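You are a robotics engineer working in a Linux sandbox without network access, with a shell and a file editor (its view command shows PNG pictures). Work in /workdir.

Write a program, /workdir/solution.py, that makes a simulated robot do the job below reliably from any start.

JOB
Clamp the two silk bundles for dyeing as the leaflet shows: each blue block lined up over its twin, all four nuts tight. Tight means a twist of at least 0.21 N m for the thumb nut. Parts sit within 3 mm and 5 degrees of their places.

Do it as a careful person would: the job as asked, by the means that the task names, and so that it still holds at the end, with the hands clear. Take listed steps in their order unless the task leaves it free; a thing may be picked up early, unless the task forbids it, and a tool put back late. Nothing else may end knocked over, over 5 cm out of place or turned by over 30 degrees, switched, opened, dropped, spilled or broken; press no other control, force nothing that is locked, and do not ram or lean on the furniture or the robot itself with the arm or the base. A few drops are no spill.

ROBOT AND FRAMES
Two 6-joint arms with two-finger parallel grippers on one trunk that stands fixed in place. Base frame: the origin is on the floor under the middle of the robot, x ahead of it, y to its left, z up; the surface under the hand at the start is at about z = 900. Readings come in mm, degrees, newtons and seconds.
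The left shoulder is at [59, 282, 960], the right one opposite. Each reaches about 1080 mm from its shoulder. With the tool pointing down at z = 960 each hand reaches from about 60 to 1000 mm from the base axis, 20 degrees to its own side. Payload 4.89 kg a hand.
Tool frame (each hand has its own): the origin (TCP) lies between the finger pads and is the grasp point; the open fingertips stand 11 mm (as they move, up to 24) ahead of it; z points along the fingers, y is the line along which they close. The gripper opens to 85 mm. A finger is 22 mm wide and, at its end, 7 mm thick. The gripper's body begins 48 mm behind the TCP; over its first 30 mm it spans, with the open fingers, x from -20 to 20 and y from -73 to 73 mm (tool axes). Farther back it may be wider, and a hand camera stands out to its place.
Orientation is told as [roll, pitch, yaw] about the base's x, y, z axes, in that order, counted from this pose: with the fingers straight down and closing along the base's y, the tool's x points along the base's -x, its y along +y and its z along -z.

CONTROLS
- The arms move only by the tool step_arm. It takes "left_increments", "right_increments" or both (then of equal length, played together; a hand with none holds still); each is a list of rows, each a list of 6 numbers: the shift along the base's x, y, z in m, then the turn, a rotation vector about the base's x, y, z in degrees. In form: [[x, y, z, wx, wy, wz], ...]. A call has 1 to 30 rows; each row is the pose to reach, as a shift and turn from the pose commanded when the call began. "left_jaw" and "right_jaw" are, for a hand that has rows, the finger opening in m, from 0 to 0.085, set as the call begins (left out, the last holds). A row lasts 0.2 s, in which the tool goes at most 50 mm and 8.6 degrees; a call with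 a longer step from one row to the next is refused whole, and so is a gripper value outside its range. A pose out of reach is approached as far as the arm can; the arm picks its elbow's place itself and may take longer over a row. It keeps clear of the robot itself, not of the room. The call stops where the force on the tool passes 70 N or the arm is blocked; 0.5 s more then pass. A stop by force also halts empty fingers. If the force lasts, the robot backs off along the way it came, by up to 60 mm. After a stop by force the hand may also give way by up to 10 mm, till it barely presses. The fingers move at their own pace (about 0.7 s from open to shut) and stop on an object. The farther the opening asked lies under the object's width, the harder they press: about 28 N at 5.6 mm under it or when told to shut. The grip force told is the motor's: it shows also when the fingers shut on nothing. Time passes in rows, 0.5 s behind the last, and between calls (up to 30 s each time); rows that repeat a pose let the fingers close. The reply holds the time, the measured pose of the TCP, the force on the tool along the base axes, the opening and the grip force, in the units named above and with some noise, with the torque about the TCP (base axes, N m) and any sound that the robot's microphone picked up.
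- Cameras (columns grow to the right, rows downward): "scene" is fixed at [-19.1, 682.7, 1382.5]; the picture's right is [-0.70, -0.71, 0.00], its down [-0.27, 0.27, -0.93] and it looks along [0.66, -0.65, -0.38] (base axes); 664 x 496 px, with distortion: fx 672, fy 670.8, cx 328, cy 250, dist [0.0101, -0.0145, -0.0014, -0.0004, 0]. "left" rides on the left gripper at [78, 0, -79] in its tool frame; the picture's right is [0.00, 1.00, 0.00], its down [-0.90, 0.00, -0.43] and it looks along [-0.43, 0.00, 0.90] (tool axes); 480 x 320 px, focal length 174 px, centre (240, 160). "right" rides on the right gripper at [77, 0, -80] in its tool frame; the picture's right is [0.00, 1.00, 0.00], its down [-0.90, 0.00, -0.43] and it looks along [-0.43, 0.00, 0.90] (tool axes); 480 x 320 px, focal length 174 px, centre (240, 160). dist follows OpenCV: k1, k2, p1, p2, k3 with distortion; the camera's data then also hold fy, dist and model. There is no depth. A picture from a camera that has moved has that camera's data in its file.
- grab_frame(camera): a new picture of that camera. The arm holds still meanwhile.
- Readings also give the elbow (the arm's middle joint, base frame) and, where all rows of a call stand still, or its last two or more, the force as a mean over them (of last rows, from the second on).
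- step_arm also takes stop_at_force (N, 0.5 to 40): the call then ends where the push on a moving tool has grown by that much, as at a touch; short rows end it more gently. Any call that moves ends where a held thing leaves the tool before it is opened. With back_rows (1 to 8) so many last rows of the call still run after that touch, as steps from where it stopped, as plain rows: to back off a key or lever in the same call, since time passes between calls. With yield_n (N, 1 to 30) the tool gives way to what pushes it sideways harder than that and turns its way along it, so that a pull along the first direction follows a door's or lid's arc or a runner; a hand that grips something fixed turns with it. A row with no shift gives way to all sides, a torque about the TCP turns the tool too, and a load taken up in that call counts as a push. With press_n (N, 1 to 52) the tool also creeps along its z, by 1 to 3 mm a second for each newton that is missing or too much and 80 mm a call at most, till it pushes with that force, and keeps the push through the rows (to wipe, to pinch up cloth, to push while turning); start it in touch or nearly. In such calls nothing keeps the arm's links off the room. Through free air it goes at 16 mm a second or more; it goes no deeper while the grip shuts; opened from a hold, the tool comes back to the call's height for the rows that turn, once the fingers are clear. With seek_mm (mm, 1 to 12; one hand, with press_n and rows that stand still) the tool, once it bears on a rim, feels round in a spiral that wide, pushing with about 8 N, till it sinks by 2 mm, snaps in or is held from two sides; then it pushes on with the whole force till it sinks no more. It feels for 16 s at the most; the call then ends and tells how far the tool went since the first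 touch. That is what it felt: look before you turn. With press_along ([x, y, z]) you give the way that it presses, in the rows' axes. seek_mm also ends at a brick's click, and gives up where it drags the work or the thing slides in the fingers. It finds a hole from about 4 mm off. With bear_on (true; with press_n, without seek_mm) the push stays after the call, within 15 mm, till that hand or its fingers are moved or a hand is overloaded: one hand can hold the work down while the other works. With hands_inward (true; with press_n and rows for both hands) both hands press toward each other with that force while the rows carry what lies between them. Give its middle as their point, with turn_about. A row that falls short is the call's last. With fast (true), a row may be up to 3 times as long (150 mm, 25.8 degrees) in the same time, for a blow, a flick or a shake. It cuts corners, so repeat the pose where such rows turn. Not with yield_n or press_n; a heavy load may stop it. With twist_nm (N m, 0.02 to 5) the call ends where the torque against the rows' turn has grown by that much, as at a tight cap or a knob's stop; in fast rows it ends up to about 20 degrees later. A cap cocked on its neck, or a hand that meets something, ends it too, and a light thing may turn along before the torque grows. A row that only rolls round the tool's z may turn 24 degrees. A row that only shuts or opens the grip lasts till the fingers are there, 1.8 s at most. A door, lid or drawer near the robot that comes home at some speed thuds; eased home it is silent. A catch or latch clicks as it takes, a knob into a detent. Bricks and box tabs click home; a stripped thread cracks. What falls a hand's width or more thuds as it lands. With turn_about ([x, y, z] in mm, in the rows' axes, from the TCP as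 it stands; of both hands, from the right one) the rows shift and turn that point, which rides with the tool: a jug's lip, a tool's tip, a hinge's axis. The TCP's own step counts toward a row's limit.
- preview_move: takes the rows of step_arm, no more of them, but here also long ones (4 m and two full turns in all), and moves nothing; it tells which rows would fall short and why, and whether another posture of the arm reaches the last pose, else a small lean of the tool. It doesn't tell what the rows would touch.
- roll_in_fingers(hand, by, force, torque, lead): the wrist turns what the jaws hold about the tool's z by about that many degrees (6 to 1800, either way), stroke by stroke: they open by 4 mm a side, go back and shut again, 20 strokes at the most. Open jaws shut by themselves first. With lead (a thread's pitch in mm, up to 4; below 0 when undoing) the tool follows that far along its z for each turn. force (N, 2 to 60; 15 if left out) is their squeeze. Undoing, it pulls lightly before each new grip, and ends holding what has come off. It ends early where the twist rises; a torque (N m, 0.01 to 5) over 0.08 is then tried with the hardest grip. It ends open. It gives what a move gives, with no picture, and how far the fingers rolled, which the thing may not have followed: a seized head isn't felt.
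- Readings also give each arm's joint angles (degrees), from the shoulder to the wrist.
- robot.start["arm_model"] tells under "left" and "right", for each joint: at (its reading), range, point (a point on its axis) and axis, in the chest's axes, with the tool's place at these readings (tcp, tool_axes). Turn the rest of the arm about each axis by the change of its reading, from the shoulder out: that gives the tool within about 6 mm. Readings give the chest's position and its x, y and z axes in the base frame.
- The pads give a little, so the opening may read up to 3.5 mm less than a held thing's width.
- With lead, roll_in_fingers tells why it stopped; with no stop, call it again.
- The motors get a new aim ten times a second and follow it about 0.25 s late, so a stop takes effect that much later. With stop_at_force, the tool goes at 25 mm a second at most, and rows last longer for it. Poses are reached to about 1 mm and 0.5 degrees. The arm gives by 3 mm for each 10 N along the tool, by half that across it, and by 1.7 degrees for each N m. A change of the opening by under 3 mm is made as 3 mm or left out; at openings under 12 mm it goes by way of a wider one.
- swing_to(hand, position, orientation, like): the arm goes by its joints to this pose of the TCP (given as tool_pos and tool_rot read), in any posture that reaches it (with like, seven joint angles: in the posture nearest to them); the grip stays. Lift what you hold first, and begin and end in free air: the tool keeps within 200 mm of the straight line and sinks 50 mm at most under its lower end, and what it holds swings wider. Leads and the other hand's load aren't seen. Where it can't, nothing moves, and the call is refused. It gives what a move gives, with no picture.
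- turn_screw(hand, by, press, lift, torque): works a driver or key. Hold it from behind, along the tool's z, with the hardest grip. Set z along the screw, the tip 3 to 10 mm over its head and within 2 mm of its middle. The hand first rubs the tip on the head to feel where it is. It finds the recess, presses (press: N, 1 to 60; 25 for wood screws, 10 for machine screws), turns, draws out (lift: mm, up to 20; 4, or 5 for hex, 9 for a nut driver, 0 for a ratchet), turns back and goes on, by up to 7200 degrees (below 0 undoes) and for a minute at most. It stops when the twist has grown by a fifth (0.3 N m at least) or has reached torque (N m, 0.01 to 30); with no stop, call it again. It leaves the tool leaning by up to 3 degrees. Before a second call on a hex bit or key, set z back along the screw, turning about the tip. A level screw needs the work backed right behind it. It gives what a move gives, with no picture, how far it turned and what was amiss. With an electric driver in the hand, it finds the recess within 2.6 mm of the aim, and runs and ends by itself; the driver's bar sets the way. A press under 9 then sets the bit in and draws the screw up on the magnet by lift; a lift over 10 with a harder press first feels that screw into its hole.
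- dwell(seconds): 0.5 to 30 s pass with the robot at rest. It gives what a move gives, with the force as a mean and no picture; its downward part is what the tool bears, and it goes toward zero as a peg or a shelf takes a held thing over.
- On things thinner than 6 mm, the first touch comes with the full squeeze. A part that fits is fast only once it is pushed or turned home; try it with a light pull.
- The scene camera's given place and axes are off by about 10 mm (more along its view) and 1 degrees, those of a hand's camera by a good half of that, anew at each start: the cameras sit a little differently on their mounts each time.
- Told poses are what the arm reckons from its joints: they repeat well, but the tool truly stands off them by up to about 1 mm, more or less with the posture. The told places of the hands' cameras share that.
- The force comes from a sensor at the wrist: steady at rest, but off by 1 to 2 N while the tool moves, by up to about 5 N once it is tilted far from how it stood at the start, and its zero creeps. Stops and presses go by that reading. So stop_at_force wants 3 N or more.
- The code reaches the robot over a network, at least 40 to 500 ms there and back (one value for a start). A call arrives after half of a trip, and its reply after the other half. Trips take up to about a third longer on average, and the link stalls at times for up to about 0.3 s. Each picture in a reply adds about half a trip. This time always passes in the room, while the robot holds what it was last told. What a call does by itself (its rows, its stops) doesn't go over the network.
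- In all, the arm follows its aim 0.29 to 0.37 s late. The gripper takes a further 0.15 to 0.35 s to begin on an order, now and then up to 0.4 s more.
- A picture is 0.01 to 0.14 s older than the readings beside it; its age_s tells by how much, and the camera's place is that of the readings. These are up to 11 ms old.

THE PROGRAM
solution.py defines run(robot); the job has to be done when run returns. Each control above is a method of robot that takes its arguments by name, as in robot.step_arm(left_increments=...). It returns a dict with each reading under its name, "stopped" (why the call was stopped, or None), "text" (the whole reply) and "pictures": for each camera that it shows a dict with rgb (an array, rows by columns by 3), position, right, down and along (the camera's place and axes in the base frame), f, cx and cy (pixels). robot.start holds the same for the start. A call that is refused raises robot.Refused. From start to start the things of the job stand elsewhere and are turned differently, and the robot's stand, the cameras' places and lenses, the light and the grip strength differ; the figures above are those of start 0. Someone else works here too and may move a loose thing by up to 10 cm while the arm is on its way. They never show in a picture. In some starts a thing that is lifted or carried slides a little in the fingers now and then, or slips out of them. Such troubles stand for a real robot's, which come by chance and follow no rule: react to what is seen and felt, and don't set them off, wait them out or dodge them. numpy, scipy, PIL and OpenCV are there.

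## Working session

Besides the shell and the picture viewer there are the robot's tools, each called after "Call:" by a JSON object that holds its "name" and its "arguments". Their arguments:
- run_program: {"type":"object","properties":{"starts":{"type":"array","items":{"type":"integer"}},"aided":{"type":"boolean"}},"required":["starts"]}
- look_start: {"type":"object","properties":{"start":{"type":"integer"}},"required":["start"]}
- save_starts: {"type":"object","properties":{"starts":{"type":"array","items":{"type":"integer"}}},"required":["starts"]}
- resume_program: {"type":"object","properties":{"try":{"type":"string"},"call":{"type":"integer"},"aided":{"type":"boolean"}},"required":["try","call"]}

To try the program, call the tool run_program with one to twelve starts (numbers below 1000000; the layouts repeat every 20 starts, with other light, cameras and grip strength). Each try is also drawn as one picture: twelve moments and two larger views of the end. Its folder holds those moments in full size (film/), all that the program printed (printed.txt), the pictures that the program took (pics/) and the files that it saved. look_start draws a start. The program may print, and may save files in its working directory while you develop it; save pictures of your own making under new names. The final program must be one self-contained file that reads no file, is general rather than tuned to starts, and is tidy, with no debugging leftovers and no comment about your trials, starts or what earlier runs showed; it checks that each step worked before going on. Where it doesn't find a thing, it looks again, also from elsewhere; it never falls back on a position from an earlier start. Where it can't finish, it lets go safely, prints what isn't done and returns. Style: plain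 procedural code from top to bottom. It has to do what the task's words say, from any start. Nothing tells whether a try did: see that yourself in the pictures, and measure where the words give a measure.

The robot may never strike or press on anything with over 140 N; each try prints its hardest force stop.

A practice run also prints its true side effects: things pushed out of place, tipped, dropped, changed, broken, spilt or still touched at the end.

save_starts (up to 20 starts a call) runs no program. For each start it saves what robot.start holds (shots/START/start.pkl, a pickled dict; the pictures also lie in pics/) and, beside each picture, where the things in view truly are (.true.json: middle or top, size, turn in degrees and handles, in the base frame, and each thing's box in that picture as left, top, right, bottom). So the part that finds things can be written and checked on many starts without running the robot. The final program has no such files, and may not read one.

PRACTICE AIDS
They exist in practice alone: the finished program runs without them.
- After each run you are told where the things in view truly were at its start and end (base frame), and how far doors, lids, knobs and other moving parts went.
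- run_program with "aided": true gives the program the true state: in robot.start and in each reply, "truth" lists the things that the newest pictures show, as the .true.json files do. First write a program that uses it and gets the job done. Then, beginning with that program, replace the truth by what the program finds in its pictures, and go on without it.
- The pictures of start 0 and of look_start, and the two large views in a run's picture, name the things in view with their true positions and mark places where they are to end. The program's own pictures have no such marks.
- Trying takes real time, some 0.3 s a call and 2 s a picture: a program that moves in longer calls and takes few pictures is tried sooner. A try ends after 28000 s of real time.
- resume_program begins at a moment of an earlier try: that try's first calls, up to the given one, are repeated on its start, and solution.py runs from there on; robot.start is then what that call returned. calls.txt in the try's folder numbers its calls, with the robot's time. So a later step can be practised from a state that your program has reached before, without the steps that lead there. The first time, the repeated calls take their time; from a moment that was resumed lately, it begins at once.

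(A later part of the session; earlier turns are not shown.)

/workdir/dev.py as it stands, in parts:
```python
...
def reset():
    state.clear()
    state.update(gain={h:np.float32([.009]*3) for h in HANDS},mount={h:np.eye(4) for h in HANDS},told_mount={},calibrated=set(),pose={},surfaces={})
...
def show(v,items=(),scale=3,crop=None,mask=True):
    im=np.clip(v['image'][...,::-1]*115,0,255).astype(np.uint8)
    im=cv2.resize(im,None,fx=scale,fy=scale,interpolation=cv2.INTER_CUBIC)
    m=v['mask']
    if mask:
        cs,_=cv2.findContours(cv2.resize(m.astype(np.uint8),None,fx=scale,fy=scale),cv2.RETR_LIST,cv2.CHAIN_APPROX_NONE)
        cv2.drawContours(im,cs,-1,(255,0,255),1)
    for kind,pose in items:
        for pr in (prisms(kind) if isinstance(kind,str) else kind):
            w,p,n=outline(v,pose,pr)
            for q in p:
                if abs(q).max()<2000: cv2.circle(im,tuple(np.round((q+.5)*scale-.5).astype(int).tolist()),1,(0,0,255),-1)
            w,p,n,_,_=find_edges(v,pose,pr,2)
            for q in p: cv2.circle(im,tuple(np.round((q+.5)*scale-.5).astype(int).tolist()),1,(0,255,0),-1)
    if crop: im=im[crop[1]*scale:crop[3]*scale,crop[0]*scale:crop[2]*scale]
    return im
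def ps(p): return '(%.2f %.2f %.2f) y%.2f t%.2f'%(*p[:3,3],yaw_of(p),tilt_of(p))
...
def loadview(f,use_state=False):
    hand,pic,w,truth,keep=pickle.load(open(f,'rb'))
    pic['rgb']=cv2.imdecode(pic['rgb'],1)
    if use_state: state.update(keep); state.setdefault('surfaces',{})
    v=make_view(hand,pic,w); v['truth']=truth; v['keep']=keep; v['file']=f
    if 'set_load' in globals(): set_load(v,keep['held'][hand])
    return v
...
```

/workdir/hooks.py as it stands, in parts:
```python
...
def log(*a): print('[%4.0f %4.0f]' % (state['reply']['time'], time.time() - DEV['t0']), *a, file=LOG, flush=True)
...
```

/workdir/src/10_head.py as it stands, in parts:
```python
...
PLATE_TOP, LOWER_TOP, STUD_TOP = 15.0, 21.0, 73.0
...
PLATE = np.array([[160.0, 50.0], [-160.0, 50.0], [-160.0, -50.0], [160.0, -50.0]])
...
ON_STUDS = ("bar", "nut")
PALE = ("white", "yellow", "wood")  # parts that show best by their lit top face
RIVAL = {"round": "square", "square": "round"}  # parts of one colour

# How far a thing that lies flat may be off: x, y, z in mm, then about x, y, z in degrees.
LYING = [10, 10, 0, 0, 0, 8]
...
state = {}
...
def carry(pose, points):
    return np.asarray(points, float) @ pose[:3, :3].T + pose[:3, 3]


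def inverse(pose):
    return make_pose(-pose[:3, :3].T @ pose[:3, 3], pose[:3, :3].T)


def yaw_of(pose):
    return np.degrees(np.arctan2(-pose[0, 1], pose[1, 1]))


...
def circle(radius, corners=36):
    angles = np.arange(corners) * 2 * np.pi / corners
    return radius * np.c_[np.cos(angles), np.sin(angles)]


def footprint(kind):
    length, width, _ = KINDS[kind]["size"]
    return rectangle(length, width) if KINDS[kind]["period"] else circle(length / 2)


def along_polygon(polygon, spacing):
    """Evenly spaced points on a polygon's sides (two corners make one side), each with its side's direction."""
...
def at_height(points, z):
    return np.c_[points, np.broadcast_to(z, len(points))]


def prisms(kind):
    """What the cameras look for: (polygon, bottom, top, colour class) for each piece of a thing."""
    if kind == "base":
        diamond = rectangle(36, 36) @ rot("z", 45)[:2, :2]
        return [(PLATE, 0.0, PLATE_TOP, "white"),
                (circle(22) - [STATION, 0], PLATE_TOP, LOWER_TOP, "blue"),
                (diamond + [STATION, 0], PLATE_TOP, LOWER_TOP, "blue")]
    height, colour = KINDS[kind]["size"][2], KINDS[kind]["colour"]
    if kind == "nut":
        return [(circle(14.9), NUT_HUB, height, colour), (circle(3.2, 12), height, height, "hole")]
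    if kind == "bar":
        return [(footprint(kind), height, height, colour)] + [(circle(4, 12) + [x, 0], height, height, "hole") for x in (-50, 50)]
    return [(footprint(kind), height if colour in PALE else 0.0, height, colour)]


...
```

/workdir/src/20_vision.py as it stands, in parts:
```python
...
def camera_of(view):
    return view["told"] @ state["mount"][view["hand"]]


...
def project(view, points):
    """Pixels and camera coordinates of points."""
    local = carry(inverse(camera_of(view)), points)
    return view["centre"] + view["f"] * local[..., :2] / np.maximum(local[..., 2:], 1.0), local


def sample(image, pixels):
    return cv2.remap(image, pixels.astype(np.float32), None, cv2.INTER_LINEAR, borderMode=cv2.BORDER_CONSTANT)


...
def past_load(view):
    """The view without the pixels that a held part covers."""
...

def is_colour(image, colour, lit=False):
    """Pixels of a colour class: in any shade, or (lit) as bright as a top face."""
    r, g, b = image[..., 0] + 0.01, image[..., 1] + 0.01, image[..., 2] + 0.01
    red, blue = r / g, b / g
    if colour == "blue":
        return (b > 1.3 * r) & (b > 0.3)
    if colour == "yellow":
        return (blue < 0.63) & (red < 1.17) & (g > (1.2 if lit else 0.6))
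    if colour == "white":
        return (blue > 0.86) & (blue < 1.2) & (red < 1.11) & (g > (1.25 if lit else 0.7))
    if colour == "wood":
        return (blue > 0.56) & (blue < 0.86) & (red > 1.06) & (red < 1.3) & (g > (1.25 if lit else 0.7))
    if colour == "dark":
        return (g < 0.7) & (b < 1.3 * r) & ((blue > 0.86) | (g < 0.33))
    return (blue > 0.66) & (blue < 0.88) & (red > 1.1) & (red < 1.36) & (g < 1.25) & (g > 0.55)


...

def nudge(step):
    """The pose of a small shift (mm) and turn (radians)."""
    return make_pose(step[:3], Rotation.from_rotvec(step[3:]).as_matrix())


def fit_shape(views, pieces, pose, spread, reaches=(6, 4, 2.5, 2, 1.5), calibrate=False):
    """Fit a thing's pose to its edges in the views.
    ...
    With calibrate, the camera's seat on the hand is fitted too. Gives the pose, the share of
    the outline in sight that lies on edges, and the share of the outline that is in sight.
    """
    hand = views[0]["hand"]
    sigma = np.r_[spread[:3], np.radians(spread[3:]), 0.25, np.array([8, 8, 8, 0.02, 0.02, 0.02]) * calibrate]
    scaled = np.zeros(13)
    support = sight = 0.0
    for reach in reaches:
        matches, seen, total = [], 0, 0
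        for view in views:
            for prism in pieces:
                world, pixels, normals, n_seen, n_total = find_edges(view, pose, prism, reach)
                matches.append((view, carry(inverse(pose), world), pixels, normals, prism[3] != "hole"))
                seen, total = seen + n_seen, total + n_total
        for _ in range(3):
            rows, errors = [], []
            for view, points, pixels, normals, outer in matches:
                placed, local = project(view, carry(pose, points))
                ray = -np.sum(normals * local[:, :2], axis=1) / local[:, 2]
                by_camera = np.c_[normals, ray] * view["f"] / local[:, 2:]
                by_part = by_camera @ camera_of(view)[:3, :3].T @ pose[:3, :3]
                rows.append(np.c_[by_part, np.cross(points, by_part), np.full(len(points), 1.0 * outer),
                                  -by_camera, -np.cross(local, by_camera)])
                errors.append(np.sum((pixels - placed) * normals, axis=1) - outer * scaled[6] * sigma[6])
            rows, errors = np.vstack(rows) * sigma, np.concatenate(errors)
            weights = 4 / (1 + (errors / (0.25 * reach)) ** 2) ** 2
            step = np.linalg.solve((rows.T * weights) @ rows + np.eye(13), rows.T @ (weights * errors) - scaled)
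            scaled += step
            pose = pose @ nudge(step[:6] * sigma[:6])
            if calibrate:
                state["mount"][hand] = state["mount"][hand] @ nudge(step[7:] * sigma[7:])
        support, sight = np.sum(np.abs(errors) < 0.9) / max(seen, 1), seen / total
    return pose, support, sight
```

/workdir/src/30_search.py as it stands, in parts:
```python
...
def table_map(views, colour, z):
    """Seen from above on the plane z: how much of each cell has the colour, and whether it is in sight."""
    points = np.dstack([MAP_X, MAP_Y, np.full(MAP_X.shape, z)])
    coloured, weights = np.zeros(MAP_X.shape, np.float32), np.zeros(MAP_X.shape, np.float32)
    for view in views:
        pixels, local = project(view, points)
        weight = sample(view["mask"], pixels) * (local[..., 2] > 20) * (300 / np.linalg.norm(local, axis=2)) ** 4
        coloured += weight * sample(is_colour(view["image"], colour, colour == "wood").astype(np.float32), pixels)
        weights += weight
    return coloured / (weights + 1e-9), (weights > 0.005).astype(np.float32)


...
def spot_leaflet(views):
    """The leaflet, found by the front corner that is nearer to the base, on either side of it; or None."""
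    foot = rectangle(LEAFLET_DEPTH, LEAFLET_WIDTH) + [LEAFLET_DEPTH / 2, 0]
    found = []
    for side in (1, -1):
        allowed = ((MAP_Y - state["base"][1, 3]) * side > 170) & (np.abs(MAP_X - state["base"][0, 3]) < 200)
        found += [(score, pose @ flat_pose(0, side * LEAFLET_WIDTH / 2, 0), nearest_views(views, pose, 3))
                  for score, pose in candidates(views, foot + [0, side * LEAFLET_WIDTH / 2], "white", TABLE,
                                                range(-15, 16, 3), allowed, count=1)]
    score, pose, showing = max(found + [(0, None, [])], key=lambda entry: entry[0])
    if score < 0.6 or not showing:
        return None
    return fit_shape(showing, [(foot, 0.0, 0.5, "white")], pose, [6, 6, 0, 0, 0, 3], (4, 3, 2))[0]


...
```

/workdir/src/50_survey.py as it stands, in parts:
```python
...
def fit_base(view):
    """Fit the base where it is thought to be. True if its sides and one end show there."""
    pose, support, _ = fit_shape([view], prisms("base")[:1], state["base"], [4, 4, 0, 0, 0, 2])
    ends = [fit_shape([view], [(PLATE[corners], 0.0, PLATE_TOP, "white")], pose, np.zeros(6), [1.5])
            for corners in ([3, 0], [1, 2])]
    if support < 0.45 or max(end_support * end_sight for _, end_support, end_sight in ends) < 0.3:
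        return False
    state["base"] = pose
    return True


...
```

View /workdir/v/a.png

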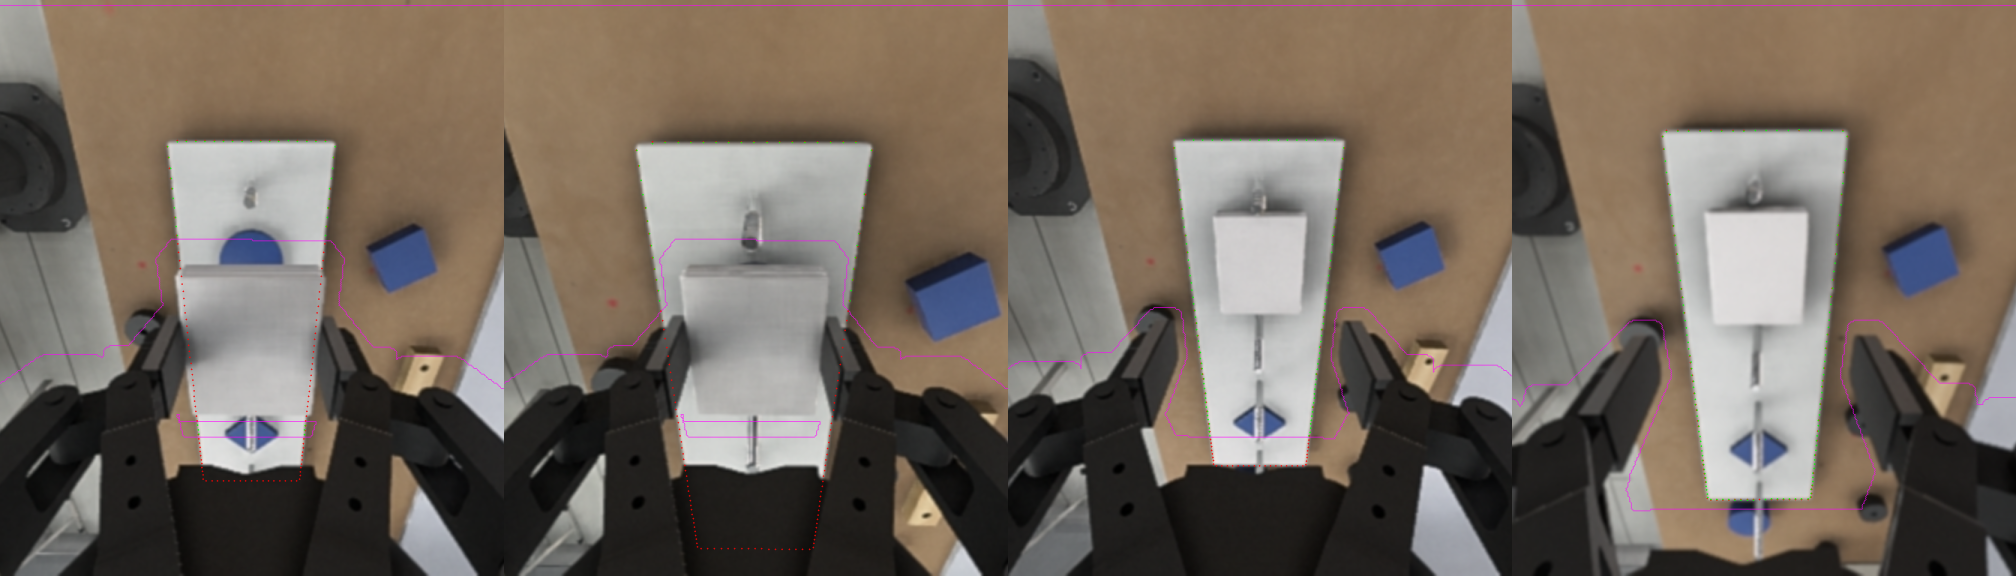

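```bash
cd /workdir && cp -r src src_015 && python - <<'EOF'
import re
p='src/10_head.py'; s=open(p).read()
s=s.replace('''        return [(PLATE, 0.0, PLATE_TOP, "white"),''','''        return [(PLATE, 0.0, PLATE_TOP, "plate"),''')
s=s.replace('''    if kind == "bar":
        return [(footprint(kind), height, height, colour)] + [(circle(4, 12) + [x, 0], height, height, "hole") for x in (-50, 50)]
    return [(footprint(kind), height if colour in PALE else 0.0, height, colour)]
''','''    holes = [(circle(4, 12) + [x, 0], height, height, "hole") for x in (-50, 50) if kind == "bar"]
    return [(footprint(kind), 0.0, height, colour)] + holes
''')
s=s.replace('''PALE = ("white", "yellow", "wood")  # parts that show best by their lit top face
''','''PALE = ("white", "yellow", "wood")  # parts that show best by their lit top face
LIT = 1.25  # how much brighter than the table such a face is, at least, outside shadows
''')
open(p,'w').write(s)

p='src/20_vision.py'; s=open(p).read()
a=s.index('def is_colour'); b=s.index('def nudge')
s=s[:a]+'''def is_colour(image, colour):
    """Pixels of a colour class, in any shade."""
    r, g, b = image[..., 0] + 0.01, image[..., 1] + 0.01, image[..., 2] + 0.01
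    red, blue = r / g, b / g
    if colour == "blue":
        return (b > 1.3 * r) & (b > 0.3)
    if colour == "yellow":
        return (blue < 0.63) & (red < 1.17) & (g > 0.6)
    if colour in ("white", "plate"):
        return (blue > 0.86) & (blue < 1.2) & (red < 1.11) & (g > (0.7 if colour == "white" else 0.45))
    if colour == "wood":
        return (blue > 0.56) & (blue < 0.86) & (red > 1.06) & (red < 1.3) & (g > 0.7)
    if colour == "dark":
        return (g < 0.7) & (b < 1.3 * r) & ((blue > 0.86) | (g < 0.33))
    return (blue > 0.66) & (blue < 0.88) & (red > 1.1) & (red < 1.36) & (g < LIT) & (g > 0.55)


# ---------------------------------------------------------------- fitting shapes to edges

def outline(view, pose, prism):
    """Points on a prism's outline as the camera sees it: places, pixels, outward normals and weights.

    A pale part is traced along its top face. Where its side shows too, that edge counts for little.
    """
    polygon, bottom, top, colour = prism
    eye = carry(inverse(pose), camera_of(view)[:3, 3])
    spacing = min(6.0, max(1.5, np.ptp(polygon, axis=0).min() / 14))
    points, directions = along_polygon(polygon, spacing)
    outward = np.c_[directions[:, 1], -directions[:, 0]]
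    beyond = np.maximum(np.sum((eye[:2] - points) * outward, axis=1), 0)
    side_face = beyond * (top - bottom) * view["f"] / np.sum((eye - at_height(points, top)) ** 2, axis=1)
    weights = 0.03 + 0.97 / (1 + (side_face / 0.5) ** 2) if colour in PALE else np.ones(len(points))
    local = at_height(points, np.where((beyond > 0) & (colour not in PALE), bottom, top))
    world = carry(pose, local)
    pixels, _ = project(view, world)
    ahead, _ = project(view, carry(pose, local + at_height(directions, 0.0)))
    normals = (ahead - pixels)[:, ::-1] * [-1, 1]
    return world, pixels, normals / (np.linalg.norm(normals, axis=1, keepdims=True) + 1e-9), weights


def find_edges(view, pose, prism, reach):
    """Match a prism's outline to edges within reach pixels.

    Gives the matched points with their edge pixels, normals and weights, and how many points are in sight and in all.
    """
    world, pixels, normals, weights = outline(view, pose, prism)
    total, colour = len(world), prism[3]
    steps = np.arange(-reach - 2.5, reach + 2.6, 0.5)
    rays = pixels[:, None] + steps[:, None] * normals[:, None]
    free = sample(view["mask"], rays) > 0.99
    seen = free[:, len(steps) // 2] & (project(view, world)[1][:, 2] > 20)
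    profile = sample(view["image"], rays)
    slope = profile[:, 2:] - profile[:, :-2]
    strength = np.linalg.norm(slope, axis=2)
    inside, outside = profile[:, :-10], profile[:, 10:]
    if colour == "hole":
        fits = ((outside - inside).sum(axis=2) > 0.1) & (inside[..., 1] < 0.75 * outside[..., 1])
    elif colour in PALE:
        lit = np.clip(0.8 * np.median(profile[seen, 0, 1]), 1.0, LIT) if seen.any() else LIT
        onto_plate = is_colour(outside, "white") & (outside[..., 1] > LIT) & (colour != "white")
        fits = is_colour(inside, colour) & (inside[..., 1] > lit) & ((slope[:, 4:-4].sum(axis=2) < 0) | onto_plate)
    else:
        fits = is_colour(inside, colour) & ~is_colour(outside, colour)
    if colour == "plate" and CHROMA:  # the table's brown begins at the outline, however the plate's side is shaded
        strength = 1.5 * np.maximum(slope[..., 0] - slope[..., 2], 0)
    before, here, after = strength[:, 3:-5], strength[:, 4:-4], strength[:, 5:-3]
    peak = (here >= before) & (here > after) & (here > 0.035) & fits & free[:, 5:-5]
    merit = peak * np.sqrt(here) * np.exp(-0.5 * (steps[5:-5] / reach) ** 2)
    rows, best = np.arange(total), merit.argmax(axis=1)
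    before, here, after = before[rows, best], here[rows, best], after[rows, best]
    offset = steps[5:-5][best] + 0.25 * (after - before) / np.maximum(2 * here - before - after, 1e-6)
    found = seen & (merit[rows, best] > 0)
    return (world[found], (pixels + offset[:, None] * normals)[found], normals[found], weights[found]), seen.sum(), total


'''+s[b:]
s=s.replace('''                world, pixels, normals, n_seen, n_total = find_edges(view, pose, prism, reach)
                matches.append((view, carry(inverse(pose), world), pixels, normals, prism[3] != "hole"))
                seen, total = seen + n_seen, total + n_total
''','''                (world, pixels, normals, weights), n_seen, n_total = find_edges(view, pose, prism, reach)
                matches.append((view, carry(inverse(pose), world), pixels, normals, prism[3] != "hole"))
                trust, seen, total = np.r_[trust, weights], seen + n_seen, total + n_total
''').replace("matches, seen, total = [], 0, 0","matches, trust, seen, total = [], [], 0, 0").replace("weights = 4 / (1 +","weights = 4 * trust / (1 +")
open(p,'w').write(s)
p='src/30_search.py'; s=open(p).read()
s=s.replace('''        coloured += weight * sample(is_colour(view["image"], colour, colour == "wood").astype(np.float32), pixels)
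''','''        shows = is_colour(view["image"], colour) & (view["image"][..., 1] > LIT * (colour == "wood"))
        coloured += weight * sample(shows.astype(np.float32), pixels)
''').replace('[(foot, 0.0, 0.5, "white")]','[(foot, 0.0, 0.5, "plate")]')
open(p,'w').write(s)
p='src/50_survey.py'; s=open(p).read()
s=s.replace('PLATE_TOP, "white")]','PLATE_TOP, "plate")]')
open(p,'w').write(s)
p='dev.py'; s=open(p).read()
s=s.replace("w,p,n=outline(v,pose,pr)","w,p,n,_=outline(v,pose,pr)").replace("w,p,n,_,_=find_edges(v,pose,pr,2)","(w,p,n,_),_,_=find_edges(v,pose,pr,2)")
open(p,'w').write(s)
EOF
cat > t10.py <<'EOF'
import dev
from dev import *
import sys,re
for d in sys.argv[1:]:
    L=open(d+'/log.txt').read()
    ns=[int(n) for n in re.findall(r'fit_base v(\d+)',L)]
    res={}
    for ch in (0,1):
        dev.CHROMA=ch
        reset(); loadview(f'{d}/v020.pkl',True); base0=state['base']; mounts={}
        for hand,rng in (('left',range(0,7)),('right',range(10,17))):
            vs=[loadview(f'{d}/v{k:03d}.pkl') for k in rng]
            vs=[v for v in vs if v['hand']==hand]
            P,s,g=fit_shape(vs,prisms('base'),base0,LYING,(2.5,2,1.5,1.5),calibrate=True)
            M=state['mount'][hand]; mounts[hand]=M
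            print(d[-3:],ch,hand,ps(P),'%.2f'%s,M[:3,3],Rotation.from_matrix(M[:3,:3]).as_rotvec(degrees=True))
        for n in ns:
            v=loadview(f'{d}/v{n:03d}.pkl',True); state['mount']=mounts; v=past_load(v)
            Q,s,g=fit_shape([v],prisms('base')[:1],state['base'],[4,4,0,0,0,2])
            o=inverse(base0)@Q; cam=carry(inverse(base0),camera_of(v)[:3,3])
            res.setdefault(n,'%2d %5s cam %5.0f %4.0f'%(n,v['hand'],*cam[:2])); res[n]+=' | %5.2f %5.2f y%5.2f s%.2f'%(*o[:2,3],yaw_of(o),s)
    print('\n'.join(res.values()))
EOF
python t10.py runs/015_start118 runs/015_start108 runs/015_start107
```

```text
118 0 left (654.96 69.53 900.00) y-89.97 t0.00 0.96 [ 1.33 -1.55  0.76] [-0.38  0.36 -0.17]
118 0 right (655.30 69.96 900.00) y-89.90 t0.00 0.98 [-0.18  0.8   2.82] [-0.01  0.4  -0.05]
118 1 left (655.03 69.57 900.00) y-89.95 t0.00 0.98 [ 1.48 -1.63  0.95] [-0.38  0.33 -0.19]
118 1 right (655.56 69.97 900.00) y-90.01 t0.00 0.98 [-0.51  0.37  3.36] [-0.07  0.46  0.06]
23  left cam  -119    1 |  0.83 -0.29 y 0.00 s1.00 |  0.68 -0.14 y-0.02 s1.00
24  left cam  -119    1 |  1.19 -0.46 y-0.10 s1.00 |  0.98 -0.12 y 0.01 s1.00
25  left cam  -119    1 |  0.89 -0.17 y-0.10 s1.00 |  0.68 -0.06 y-0.11 s1.00
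29  left cam   163   -2 |  0.63 -0.54 y-0.05 s0.99 |  0.68 -0.51 y-0.05 s0.99
30  left cam   163   -2 |  0.01 -0.44 y-0.05 s1.00 |  0.36 -0.42 y-0.04 s1.00
31  left cam   162   -2 |  0.41 -0.73 y-0.04 s0.99 |  0.53 -0.67 y-0.05 s0.99
35  left cam  -191  -28 |  0.47 -0.63 y-0.08 s1.00 |  0.44 -0.64 y-0.10 s1.00
36  left cam  -191  -28 |  0.84 -0.61 y-0.07 s0.91 |  0.78 -0.57 y-0.08 s0.91
37  left cam  -191  -27 |  0.37 -0.66 y-0.07 s0.92 |  0.37 -0.65 y-0.09 s0.92
41  left cam   139  -57 |  0.41 -0.61 y-0.05 s1.00 |  0.42 -0.65 y-0.03 s1.00
42  left cam   139  -57 |  0.26 -0.86 y-0.04 s1.00 |  0.19 -0.91 y-0.03 s1.00
43  left cam   139  -57 |  0.32 -0.66 y-0.04 s1.00 |  0.33 -0.67 y-0.03 s0.99
47  left cam  -164    1 |  0.82 -0.49 y-0.07 s0.90 |  0.64 -0.47 y-0.09 s0.90
48  left cam  -163    1 |  0.09 -0.40 y 0.03 s0.87 |  0.00 -0.46 y-0.02 s0.86
49  left cam  -164    1 |  0.57 -0.58 y-0.05 s0.90 |  0.46 -0.48 y-0.03 s0.92
53  left cam   164   -2 |  0.01 -0.79 y 0.01 s0.90 |  0.26 -0.64 y-0.06 s0.90
54  left cam   162   -2 |  0.23 -0.35 y-0.17 s0.86 |  0.50 -0.50 y-0.08 s0.86
55  left cam   162   -2 |  0.24 -0.53 y-0.06 s0.92 |  0.33 -0.45 y-0.05 s0.93
59  left cam  -156  -75 |  0.27  0.07 y-0.06 s0.81 |  0.17  0.03 y-0.08 s0.94
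60  left cam  -156  -75 |  0.39 -0.07 y-0.05 s0.70 |  0.45  0.15 y-0.04 s0.89
61  left cam  -157  -75 | -0.14 -0.83 y 0.16 s0.83 | -0.12 -0.93 y 0.12 s0.90
65  left cam   -57  -75 |  0.11 -1.02 y 0.08 s0.77 | -0.10 -1.12 y 0.10 s0.88
66  left cam   -56  -75 |  0.19 -1.02 y 0.13 s0.78 |  0.16 -0.94 y 0.16 s0.89
67  left cam   -56  -76 | -0.04 -1.20 y 0.14 s0.73 |  0.02 -1.22 y 0.13 s0.83
71  left cam    14  -75 | -0.04 -1.37 y 0.11 s0.73 |  0.09 -1.50 y 0.13 s0.82
72  left cam    13  -75 | -0.48 -1.08 y 0.10 s0.77 | -0.40 -1.08 y 0.14 s0.83
73  left cam    11  -79 | -2.96 -4.10 y-0.32 s0.70 | -2.83 -4.18 y-0.33 s0.79
77 right cam   151  -77 | -3.03 -3.86 y-0.19 s0.79 | -2.86 -4.00 y-0.37 s0.79
78 right cam   151  -77 | -2.73 -3.75 y-0.24 s0.78 | -2.67 -3.71 y-0.35 s0.79
79 right cam   149  -88 |  1.03 -8.40 y-2.11 s0.72 |  1.20 -8.49 y-2.22 s0.74
80 right cam    31  -93 |  0.68 -8.10 y-2.17 s0.89 |  0.40 -8.06 y-2.24 s0.91
81  left cam  -146  -79 |  1.33 -8.45 y-2.17 s0.73 |  1.20 -8.46 y-2.14 s0.80
108 0 left (755.48 -80.15 900.00) y-89.90 t0.00 0.95 [3.23 4.55 5.5 ] [ 0.43 -0.05  0.16]
108 0 right (755.91 -80.79 900.00) y-90.01 t0.00 0.98 [  1.47   6.43 -16.94] [-0.18 -0.4  -0.16]
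108 1 left (755.45 -80.25 900.00) y-89.94 t0.00 0.87 [3.53 4.48 7.3 ] [ 0.45 -0.16  0.13]
108 1 right (756.19 -80.81 900.00) y-90.22 t0.00 0.97 [  0.31   6.46 -15.64] [-0.11 -0.22  0.07]
23 right cam  -163    2 | -0.12  0.20 y-0.01 s1.00 | -0.46 -0.13 y-0.09 s1.00
24 right cam  -163    1 | -0.03 -0.01 y-0.01 s1.00 | -0.17 -0.74 y-0.11 s1.00
25 right cam  -174    1 |  1.54 -0.24 y-0.02 s1.00 |  1.14 -0.67 y-0.11 s1.00
29  left cam  -156    4 | -0.70 -0.53 y 0.10 s0.96 | -1.27 -0.55 y 0.06 s0.89
30  left cam  -157    3 | -0.48 -0.60 y 0.10 s0.95 | -0.78 -0.44 y 0.18 s0.91
31  left cam  -157    3 | -0.29 -0.30 y 0.07 s0.99 | -0.78 -0.29 y 0.07 s0.95
35  left cam  -157    3 | -0.59 -0.62 y 0.08 s0.97 | -1.14 -0.63 y 0.03 s0.89
36  left cam  -157    3 | -0.44 -0.49 y 0.08 s0.94 | -0.61 -0.40 y 0.04 s0.89
37  left cam  -157    3 | -0.63 -0.61 y 0.11 s0.99 | -0.61 -0.58 y 0.10 s0.94
107 0 left (603.62 -71.01 900.00) y-89.61 t0.00 0.96 [ 1.62 -0.03  4.57] [ 0.15 -0.09  0.28]
107 0 right (603.70 -70.82 900.00) y-89.70 t0.00 0.98 [3.62 1.62 3.23] [-0.19  0.16 -0.11]
107 1 left (604.08 -70.89 900.00) y-89.36 t0.00 0.94 [ 2.39 -1.    6.09] [-0.   -0.2  -0.07]
107 1 right (603.80 -71.08 900.00) y-89.81 t0.00 0.87 [2.74 1.61 4.79] [-0.1   0.29  0.07]
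33 right cam  -159    3 | -0.13  0.06 y-0.01 s0.99 | -0.49 -0.27 y-0.12 s0.93
34 right cam  -159    3 |  0.04 -0.17 y-0.01 s1.00 | -0.16 -0.77 y-0.06 s0.94
35 right cam  -158    3 |  0.14  0.12 y 0.04 s0.99 | -0.33 -0.20 y-0.07 s0.89
39 right cam   159   -5 |  0.23 -0.18 y 0.04 s0.99 |  0.55  0.39 y-0.10 s0.95
40 right cam   158   -4 | -0.09 -0.30 y 0.08 s1.00 | -0.08  0.51 y-0.09 s0.97
41 right cam   158   -4 | -0.15 -0.07 y 0.01 s0.99 |  0.04  0.52 y-0.12 s0.94
45 right cam  -140  -51 |  0.27 -0.39 y-0.03 s1.00 |  0.26 -1.17 y-0.22 s1.00
46 right cam  -139  -50 |  0.16 -0.10 y 0.00 s1.00 |  0.48 -0.92 y-0.15 s1.00
47 right cam  -140  -50 |  0.26 -0.17 y 0.00 s1.00 |  0.36 -0.75 y-0.15 s1.00
51  left cam   137  -55 |  0.17 -0.72 y 0.16 s1.00 | -0.06 -1.74 y 0.41 s0.98
52  left cam   138  -54 |  0.10 -0.65 y 0.16 s1.00 | -0.28 -1.82 y 0.40 s1.00
53  left cam   138  -55 | -0.02 -0.76 y 0.18 s1.00 | -0.26 -1.64 y 0.41 s1.00
```

```bash
cd /workdir && python - <<'EOF'
p='src/20_vision.py'; s=open(p).read()
s=s.replace('''    if colour == "plate" and CHROMA:  # the table's brown begins at the outline, however the plate's side is shaded
        strength = 1.5 * np.maximum(slope[..., 0] - slope[..., 2], 0)
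''','')
s=s.replace('''    weights = 0.03 + 0.97 / (1 + (side_face / 0.5) ** 2) if colour in PALE else np.ones(len(points))
    local = at_height(points, np.where((beyond > 0) & (colour not in PALE), bottom, top))
''','''    doubtful = (colour in PALE) | ((colour == "plate") & (side_face < 4) & (CHROMA > 0))
    weights = np.where(doubtful, 0.03 + 0.97 / (1 + (side_face / 0.5) ** 2), 1.0)
    down = (beyond > 0) * (colour not in PALE) * np.where(doubtful & (side_face < 2.5), 0.5, 1.0)
    local = at_height(points, top - down * (top - bottom))
''')
s=s.replace('''        return (blue > 0.86) & (blue < 1.2) & (red < 1.11) & (g > (0.7 if colour == "white" else 0.45))''','''        return (blue > 0.86) & (blue < 1.2) & (red < 1.11) & (g > 0.7)''')
open(p,'w').write(s)
EOF
python t10.py runs/015_start118 runs/015_start108 runs/015_start107 runs/015_start100
```

```text
118 0 left (654.96 69.53 900.00) y-89.97 t0.00 0.96 [ 1.33 -1.55  0.76] [-0.38  0.36 -0.17]
118 0 right (655.30 69.96 900.00) y-89.90 t0.00 0.98 [-0.18  0.8   2.82] [-0.01  0.4  -0.05]
118 1 left (654.96 69.53 900.00) y-89.96 t0.00 0.98 [ 1.33 -1.53  0.74] [-0.38  0.36 -0.17]
118 1 right (655.33 69.98 900.00) y-89.92 t0.00 0.98 [-0.16  0.94  2.8 ] [ 0.01  0.38 -0.03]
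23  left cam  -119    1 |  0.83 -0.29 y 0.00 s1.00 |  0.85 -0.28 y 0.00 s1.00
24  left cam  -119    1 |  1.19 -0.46 y-0.10 s1.00 |  1.21 -0.44 y-0.09 s1.00
25  left cam  -119    1 |  0.89 -0.17 y-0.10 s1.00 |  0.91 -0.15 y-0.09 s1.00
29  left cam   163   -2 |  0.63 -0.54 y-0.04 s0.99 |  0.70 -0.56 y-0.04 s0.99
30  left cam   163   -2 |  0.01 -0.44 y-0.05 s1.00 |  0.17 -0.43 y-0.05 s1.00
31  left cam   162   -2 |  0.41 -0.73 y-0.04 s0.99 |  0.45 -0.74 y-0.04 s0.99
35  left cam  -191  -28 |  0.47 -0.63 y-0.08 s1.00 |  0.47 -0.64 y-0.08 s1.00
36  left cam  -191  -28 |  0.84 -0.61 y-0.07 s0.91 |  0.85 -0.61 y-0.07 s0.91
37  left cam  -191  -27 |  0.37 -0.66 y-0.07 s0.92 |  0.42 -0.66 y-0.06 s0.92
41  left cam   139  -57 |  0.41 -0.61 y-0.05 s1.00 |  0.31 -0.71 y-0.08 s1.00
42  left cam   139  -57 |  0.26 -0.86 y-0.04 s1.00 |  0.14 -0.98 y-0.07 s0.98
43  left cam   139  -57 |  0.32 -0.66 y-0.04 s1.00 |  0.24 -0.77 y-0.05 s1.00
47  left cam  -164    1 |  0.82 -0.49 y-0.07 s0.90 |  0.67 -0.48 y-0.07 s0.90
48  left cam  -163    1 |  0.09 -0.40 y 0.03 s0.87 | -0.02 -0.47 y-0.01 s0.87
49  left cam  -164    1 |  0.57 -0.58 y-0.05 s0.90 |  0.40 -0.57 y-0.05 s0.90
53  left cam   164   -2 |  0.02 -0.79 y 0.01 s0.89 |  0.15 -0.79 y 0.01 s0.89
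54  left cam   162   -2 |  0.23 -0.35 y-0.17 s0.86 |  0.32 -0.39 y-0.16 s0.85
55  left cam   162   -2 |  0.24 -0.53 y-0.06 s0.92 |  0.28 -0.53 y-0.05 s0.91
59  left cam  -156  -75 |  0.27  0.07 y-0.06 s0.81 |  0.50 -0.45 y-0.05 s0.81
60  left cam  -156  -75 |  0.35 -0.07 y-0.04 s0.69 |  0.67 -0.55 y-0.09 s0.68
61  left cam  -157  -75 | -0.14 -0.81 y 0.15 s0.82 |  0.06 -1.36 y 0.12 s0.87
65  left cam   -57  -75 |  0.11 -1.02 y 0.08 s0.80 |  0.15 -1.09 y 0.08 s0.82
66  left cam   -56  -75 |  0.19 -1.02 y 0.13 s0.77 |  0.21 -1.44 y 0.11 s0.75
67  left cam   -56  -76 | -0.03 -1.20 y 0.13 s0.73 | -0.00 -1.53 y 0.13 s0.82
71  left cam    14  -75 | -0.04 -1.39 y 0.10 s0.72 | -0.03 -1.74 y 0.09 s0.77
72  left cam    13  -75 | -0.48 -1.08 y 0.10 s0.75 | -0.50 -1.44 y 0.09 s0.74
73  left cam    11  -79 | -2.97 -4.10 y-0.32 s0.68 | -2.97 -4.48 y-0.34 s0.73
77 right cam   151  -77 | -2.99 -3.90 y-0.21 s0.79 | -3.24 -4.38 y-0.30 s0.78
78 right cam   151  -77 | -2.70 -3.74 y-0.24 s0.77 | -3.00 -4.19 y-0.29 s0.75
79 right cam   149  -88 |  1.04 -8.39 y-2.12 s0.73 |  0.92 -8.94 y-2.20 s0.74
80 right cam    31  -93 |  0.70 -8.11 y-2.16 s0.89 |  0.76 -8.36 y-2.19 s0.91
81  left cam  -146  -79 |  1.34 -8.45 y-2.17 s0.70 |  1.47 -8.87 y-2.24 s0.76
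108 0 left (755.47 -80.15 900.00) y-89.91 t0.00 0.95 [3.24 4.59 5.49] [ 0.44 -0.05  0.16]
108 0 right (755.91 -80.79 900.00) y-90.01 t0.00 0.98 [  1.47   6.43 -16.94] [-0.18 -0.4  -0.16]
108 1 left (755.49 -80.18 900.00) y-89.89 t0.00 0.95 [3.29 4.35 5.44] [ 0.38 -0.07  0.16]
108 1 right (755.91 -80.79 900.00) y-90.02 t0.00 0.99 [  1.48   6.51 -16.93] [-0.16 -0.4  -0.16]
23 right cam  -163    2 | -0.12  0.20 y-0.01 s1.00 | -0.21  0.17 y-0.03 s1.00
24 right cam  -163    1 | -0.03 -0.01 y-0.01 s1.00 | -0.11  0.01 y-0.00 s0.98
25 right cam  -174    1 |  1.54 -0.24 y-0.02 s1.00 |  1.01 -0.26 y-0.03 s1.00
29  left cam  -156    4 | -0.69 -0.55 y 0.09 s0.99 | -0.68 -0.54 y 0.08 s0.99
30  left cam  -157    3 | -0.49 -0.61 y 0.10 s0.95 | -0.56 -0.60 y 0.08 s0.95
31  left cam  -157    3 | -0.29 -0.33 y 0.06 s0.99 | -0.26 -0.33 y 0.06 s0.99
35  left cam  -156    3 | -0.58 -0.63 y 0.08 s0.99 | -0.61 -0.64 y 0.06 s0.99
36  left cam  -156    3 | -0.43 -0.48 y 0.09 s0.94 | -0.51 -0.49 y 0.07 s0.95
37  left cam  -157    3 | -0.64 -0.63 y 0.09 s0.99 | -0.60 -0.62 y 0.09 s0.99
107 0 left (603.62 -71.01 900.00) y-89.61 t0.00 0.96 [ 1.62 -0.03  4.57] [ 0.15 -0.09  0.28]
107 0 right (603.70 -70.82 900.00) y-89.70 t0.00 0.98 [3.62 1.62 3.23] [-0.19  0.16 -0.11]
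107 1 left (603.64 -71.01 900.00) y-89.59 t0.00 0.97 [1.58 0.03 4.54] [ 0.16 -0.08  0.26]
107 1 right (603.71 -70.82 900.00) y-89.71 t0.00 0.98 [3.64 1.68 3.21] [-0.18  0.15 -0.1 ]
33 right cam  -159    3 | -0.13  0.05 y-0.01 s0.99 | -0.10  0.04 y-0.02 s0.99
34 right cam  -159    3 |  0.03 -0.15 y-0.00 s1.00 |  0.07 -0.18 y-0.02 s1.00
35 right cam  -158    3 |  0.14  0.11 y 0.04 s0.99 |  0.17  0.09 y 0.02 s0.99
39 right cam   159   -5 |  0.23 -0.18 y 0.04 s0.99 |  0.21 -0.15 y 0.03 s0.99
40 right cam   158   -4 | -0.09 -0.29 y 0.07 s1.00 | -0.13 -0.28 y 0.05 s1.00
41 right cam   158   -4 | -0.12 -0.07 y 0.01 s0.99 | -0.15 -0.05 y-0.01 s0.99
45 right cam  -140  -51 |  0.27 -0.39 y-0.03 s1.00 |  0.28 -0.35 y-0.03 s1.00
46 right cam  -139  -50 |  0.15 -0.10 y 0.00 s1.00 |  0.18 -0.09 y 0.00 s1.00
47 right cam  -140  -50 |  0.26 -0.17 y-0.00 s1.00 |  0.28 -0.20 y-0.03 s1.00
51  left cam   137  -55 |  0.17 -0.72 y 0.16 s1.00 |  0.13 -0.83 y 0.16 s1.00
52  left cam   138  -54 |  0.10 -0.65 y 0.16 s1.00 | -0.01 -0.75 y 0.16 s1.00
53  left cam   138  -55 | -0.02 -0.76 y 0.18 s1.00 | -0.11 -0.83 y 0.17 s1.00
100 0 left (603.91 68.77 900.00) y-90.03 t0.00 0.98 [  1.35   4.2  -19.66] [0.27 0.18 0.21]
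100 0 right (604.95 70.24 900.00) y-90.17 t0.00 0.98 [-3.31  1.08  8.76] [ 0.05 -0.35 -0.21]
100 1 left (603.93 68.74 900.00) y-90.01 t0.00 0.98 [  1.33   4.43 -19.68] [0.31 0.19 0.19]
100 1 right (604.96 70.24 900.00) y-90.18 t0.00 0.98 [-3.28  1.2   8.74] [ 0.07 -0.36 -0.19]
23  left cam  -165    0 |  1.40 -1.18 y 0.16 s0.98 |  1.24 -1.12 y 0.19 s1.00
24  left cam  -162   -1 |  1.36 -1.50 y 0.02 s1.00 |  1.31 -1.44 y 0.06 s1.00
25  left cam  -163   -0 |  1.12 -0.99 y 0.11 s1.00 |  1.05 -0.94 y 0.14 s1.00
29  left cam   166   -3 |  0.80 -1.23 y 0.16 s1.00 |  0.93 -1.28 y 0.19 s1.00
30  left cam   165   -3 |  1.28 -0.84 y-0.02 s1.00 |  1.36 -1.00 y 0.06 s1.00
31  left cam   166   -2 |  0.57 -1.41 y 0.15 s1.00 |  0.69 -1.45 y 0.17 s1.00
35  left cam  -140  -57 |  1.71 -1.15 y 0.13 s1.00 |  1.79 -1.15 y 0.15 s1.00
36  left cam  -140  -57 |  1.41 -1.24 y 0.14 s1.00 |  1.55 -1.26 y 0.17 s1.00
37  left cam  -140  -57 |  1.49 -1.28 y 0.15 s1.00 |  1.57 -1.27 y 0.18 s1.00
41  left cam   142  -58 |  1.20 -1.40 y 0.10 s1.00 |  1.07 -1.53 y 0.11 s1.00
42  left cam   142  -58 |  1.16 -1.30 y 0.08 s0.99 |  1.03 -1.45 y 0.12 s1.00
43  left cam   141  -57 |  1.11 -1.44 y 0.12 s1.00 |  0.98 -1.59 y 0.17 s1.00
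47  left cam  -162   -1 |  1.46 -1.13 y-0.01 s1.00 |  1.45 -0.97 y 0.07 s1.00
48  left cam  -162   -1 |  1.54 -0.98 y 0.15 s1.00 |  1.46 -0.91 y 0.18 s1.00
49  left cam  -162   -1 |  1.01 -0.92 y 0.19 s1.00 |  0.97 -0.86 y 0.22 s1.00
53  left cam   165   -2 |  1.52 -1.28 y 0.14 s0.98 |  1.56 -1.33 y 0.16 s0.98
54  left cam   164   -3 |  1.37 -1.36 y 0.13 s1.00 |  1.37 -1.43 y 0.17 s1.00
55  left cam   162   -5 | -1.20 -3.02 y 1.11 s1.00 | -1.15 -3.01 y 1.10 s1.00
59  left cam  -155  -83 | -1.02 -2.43 y 0.91 s0.80 | -0.98 -2.79 y 0.97 s0.81
60  left cam  -156  -82 | -1.09 -2.43 y 0.85 s0.76 | -1.05 -2.99 y 1.01 s0.83
61  left cam  -155  -84 | -0.18 -5.47 y 0.44 s0.78 | -0.19 -5.27 y 0.52 s0.79
65  left cam   -56  -83 | -0.50 -5.52 y 0.48 s0.77 | -0.50 -5.58 y 0.48 s0.84
66  left cam   -56  -83 | -0.59 -5.21 y 0.49 s0.81 | -0.55 -5.50 y 0.44 s0.78
67  left cam   -73  -82 | -5.63 -7.11 y 2.43 s0.66 |  0.86 -7.17 y 2.40 s0.67
71  left cam   -55  -83 | -8.21 -6.11 y 4.11 s0.73 | -8.39 -6.50 y 4.10 s0.69
72  left cam   -57  -88 | -11.29 -6.45 y 4.06 s0.82 | -11.19 -6.63 y 3.98 s0.74
73  left cam   -61  -88 | -10.35 -6.60 y 4.14 s0.78 | -10.33 -6.41 y 4.14 s0.67
77  left cam   -10  -74 | -10.03 -6.71 y 4.18 s0.87 | -10.01 -6.89 y 4.17 s0.87
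78  left cam   -10  -74 | -10.07 -6.56 y 4.16 s0.88 | -9.87 -6.81 y 4.21 s0.88
79  left cam   -11  -74 | -9.62 -6.89 y 4.13 s0.85 | -9.56 -7.10 y 4.12 s0.84
83 right cam   151  -64 | -10.75 -5.47 y 3.98 s0.77 | -10.91 -5.88 y 3.96 s0.77
84 right cam   151  -64 | -10.86 -5.52 y 4.02 s0.75 | -11.02 -5.80 y 3.96 s0.74
85 right cam   150  -64 | -10.79 -5.77 y 3.91 s0.74 | -10.98 -6.04 y 3.88 s0.74
86 right cam    23  -88 | -10.86 -5.46 y 3.98 s0.92 | -10.80 -5.77 y 3.91 s0.86
87  left cam  -156  -94 | -9.64 -6.97 y 4.06 s0.71 | -9.46 -7.22 y 4.06 s0.77
88  left cam   -40  -96 | -10.16 -8.14 y 4.63 s0.91 | -10.13 -8.41 y 4.60 s0.91
89 right cam    63  -68 | -11.64 -7.03 y 4.51 s0.80 | -11.75 -7.25 y 4.43 s0.81
```

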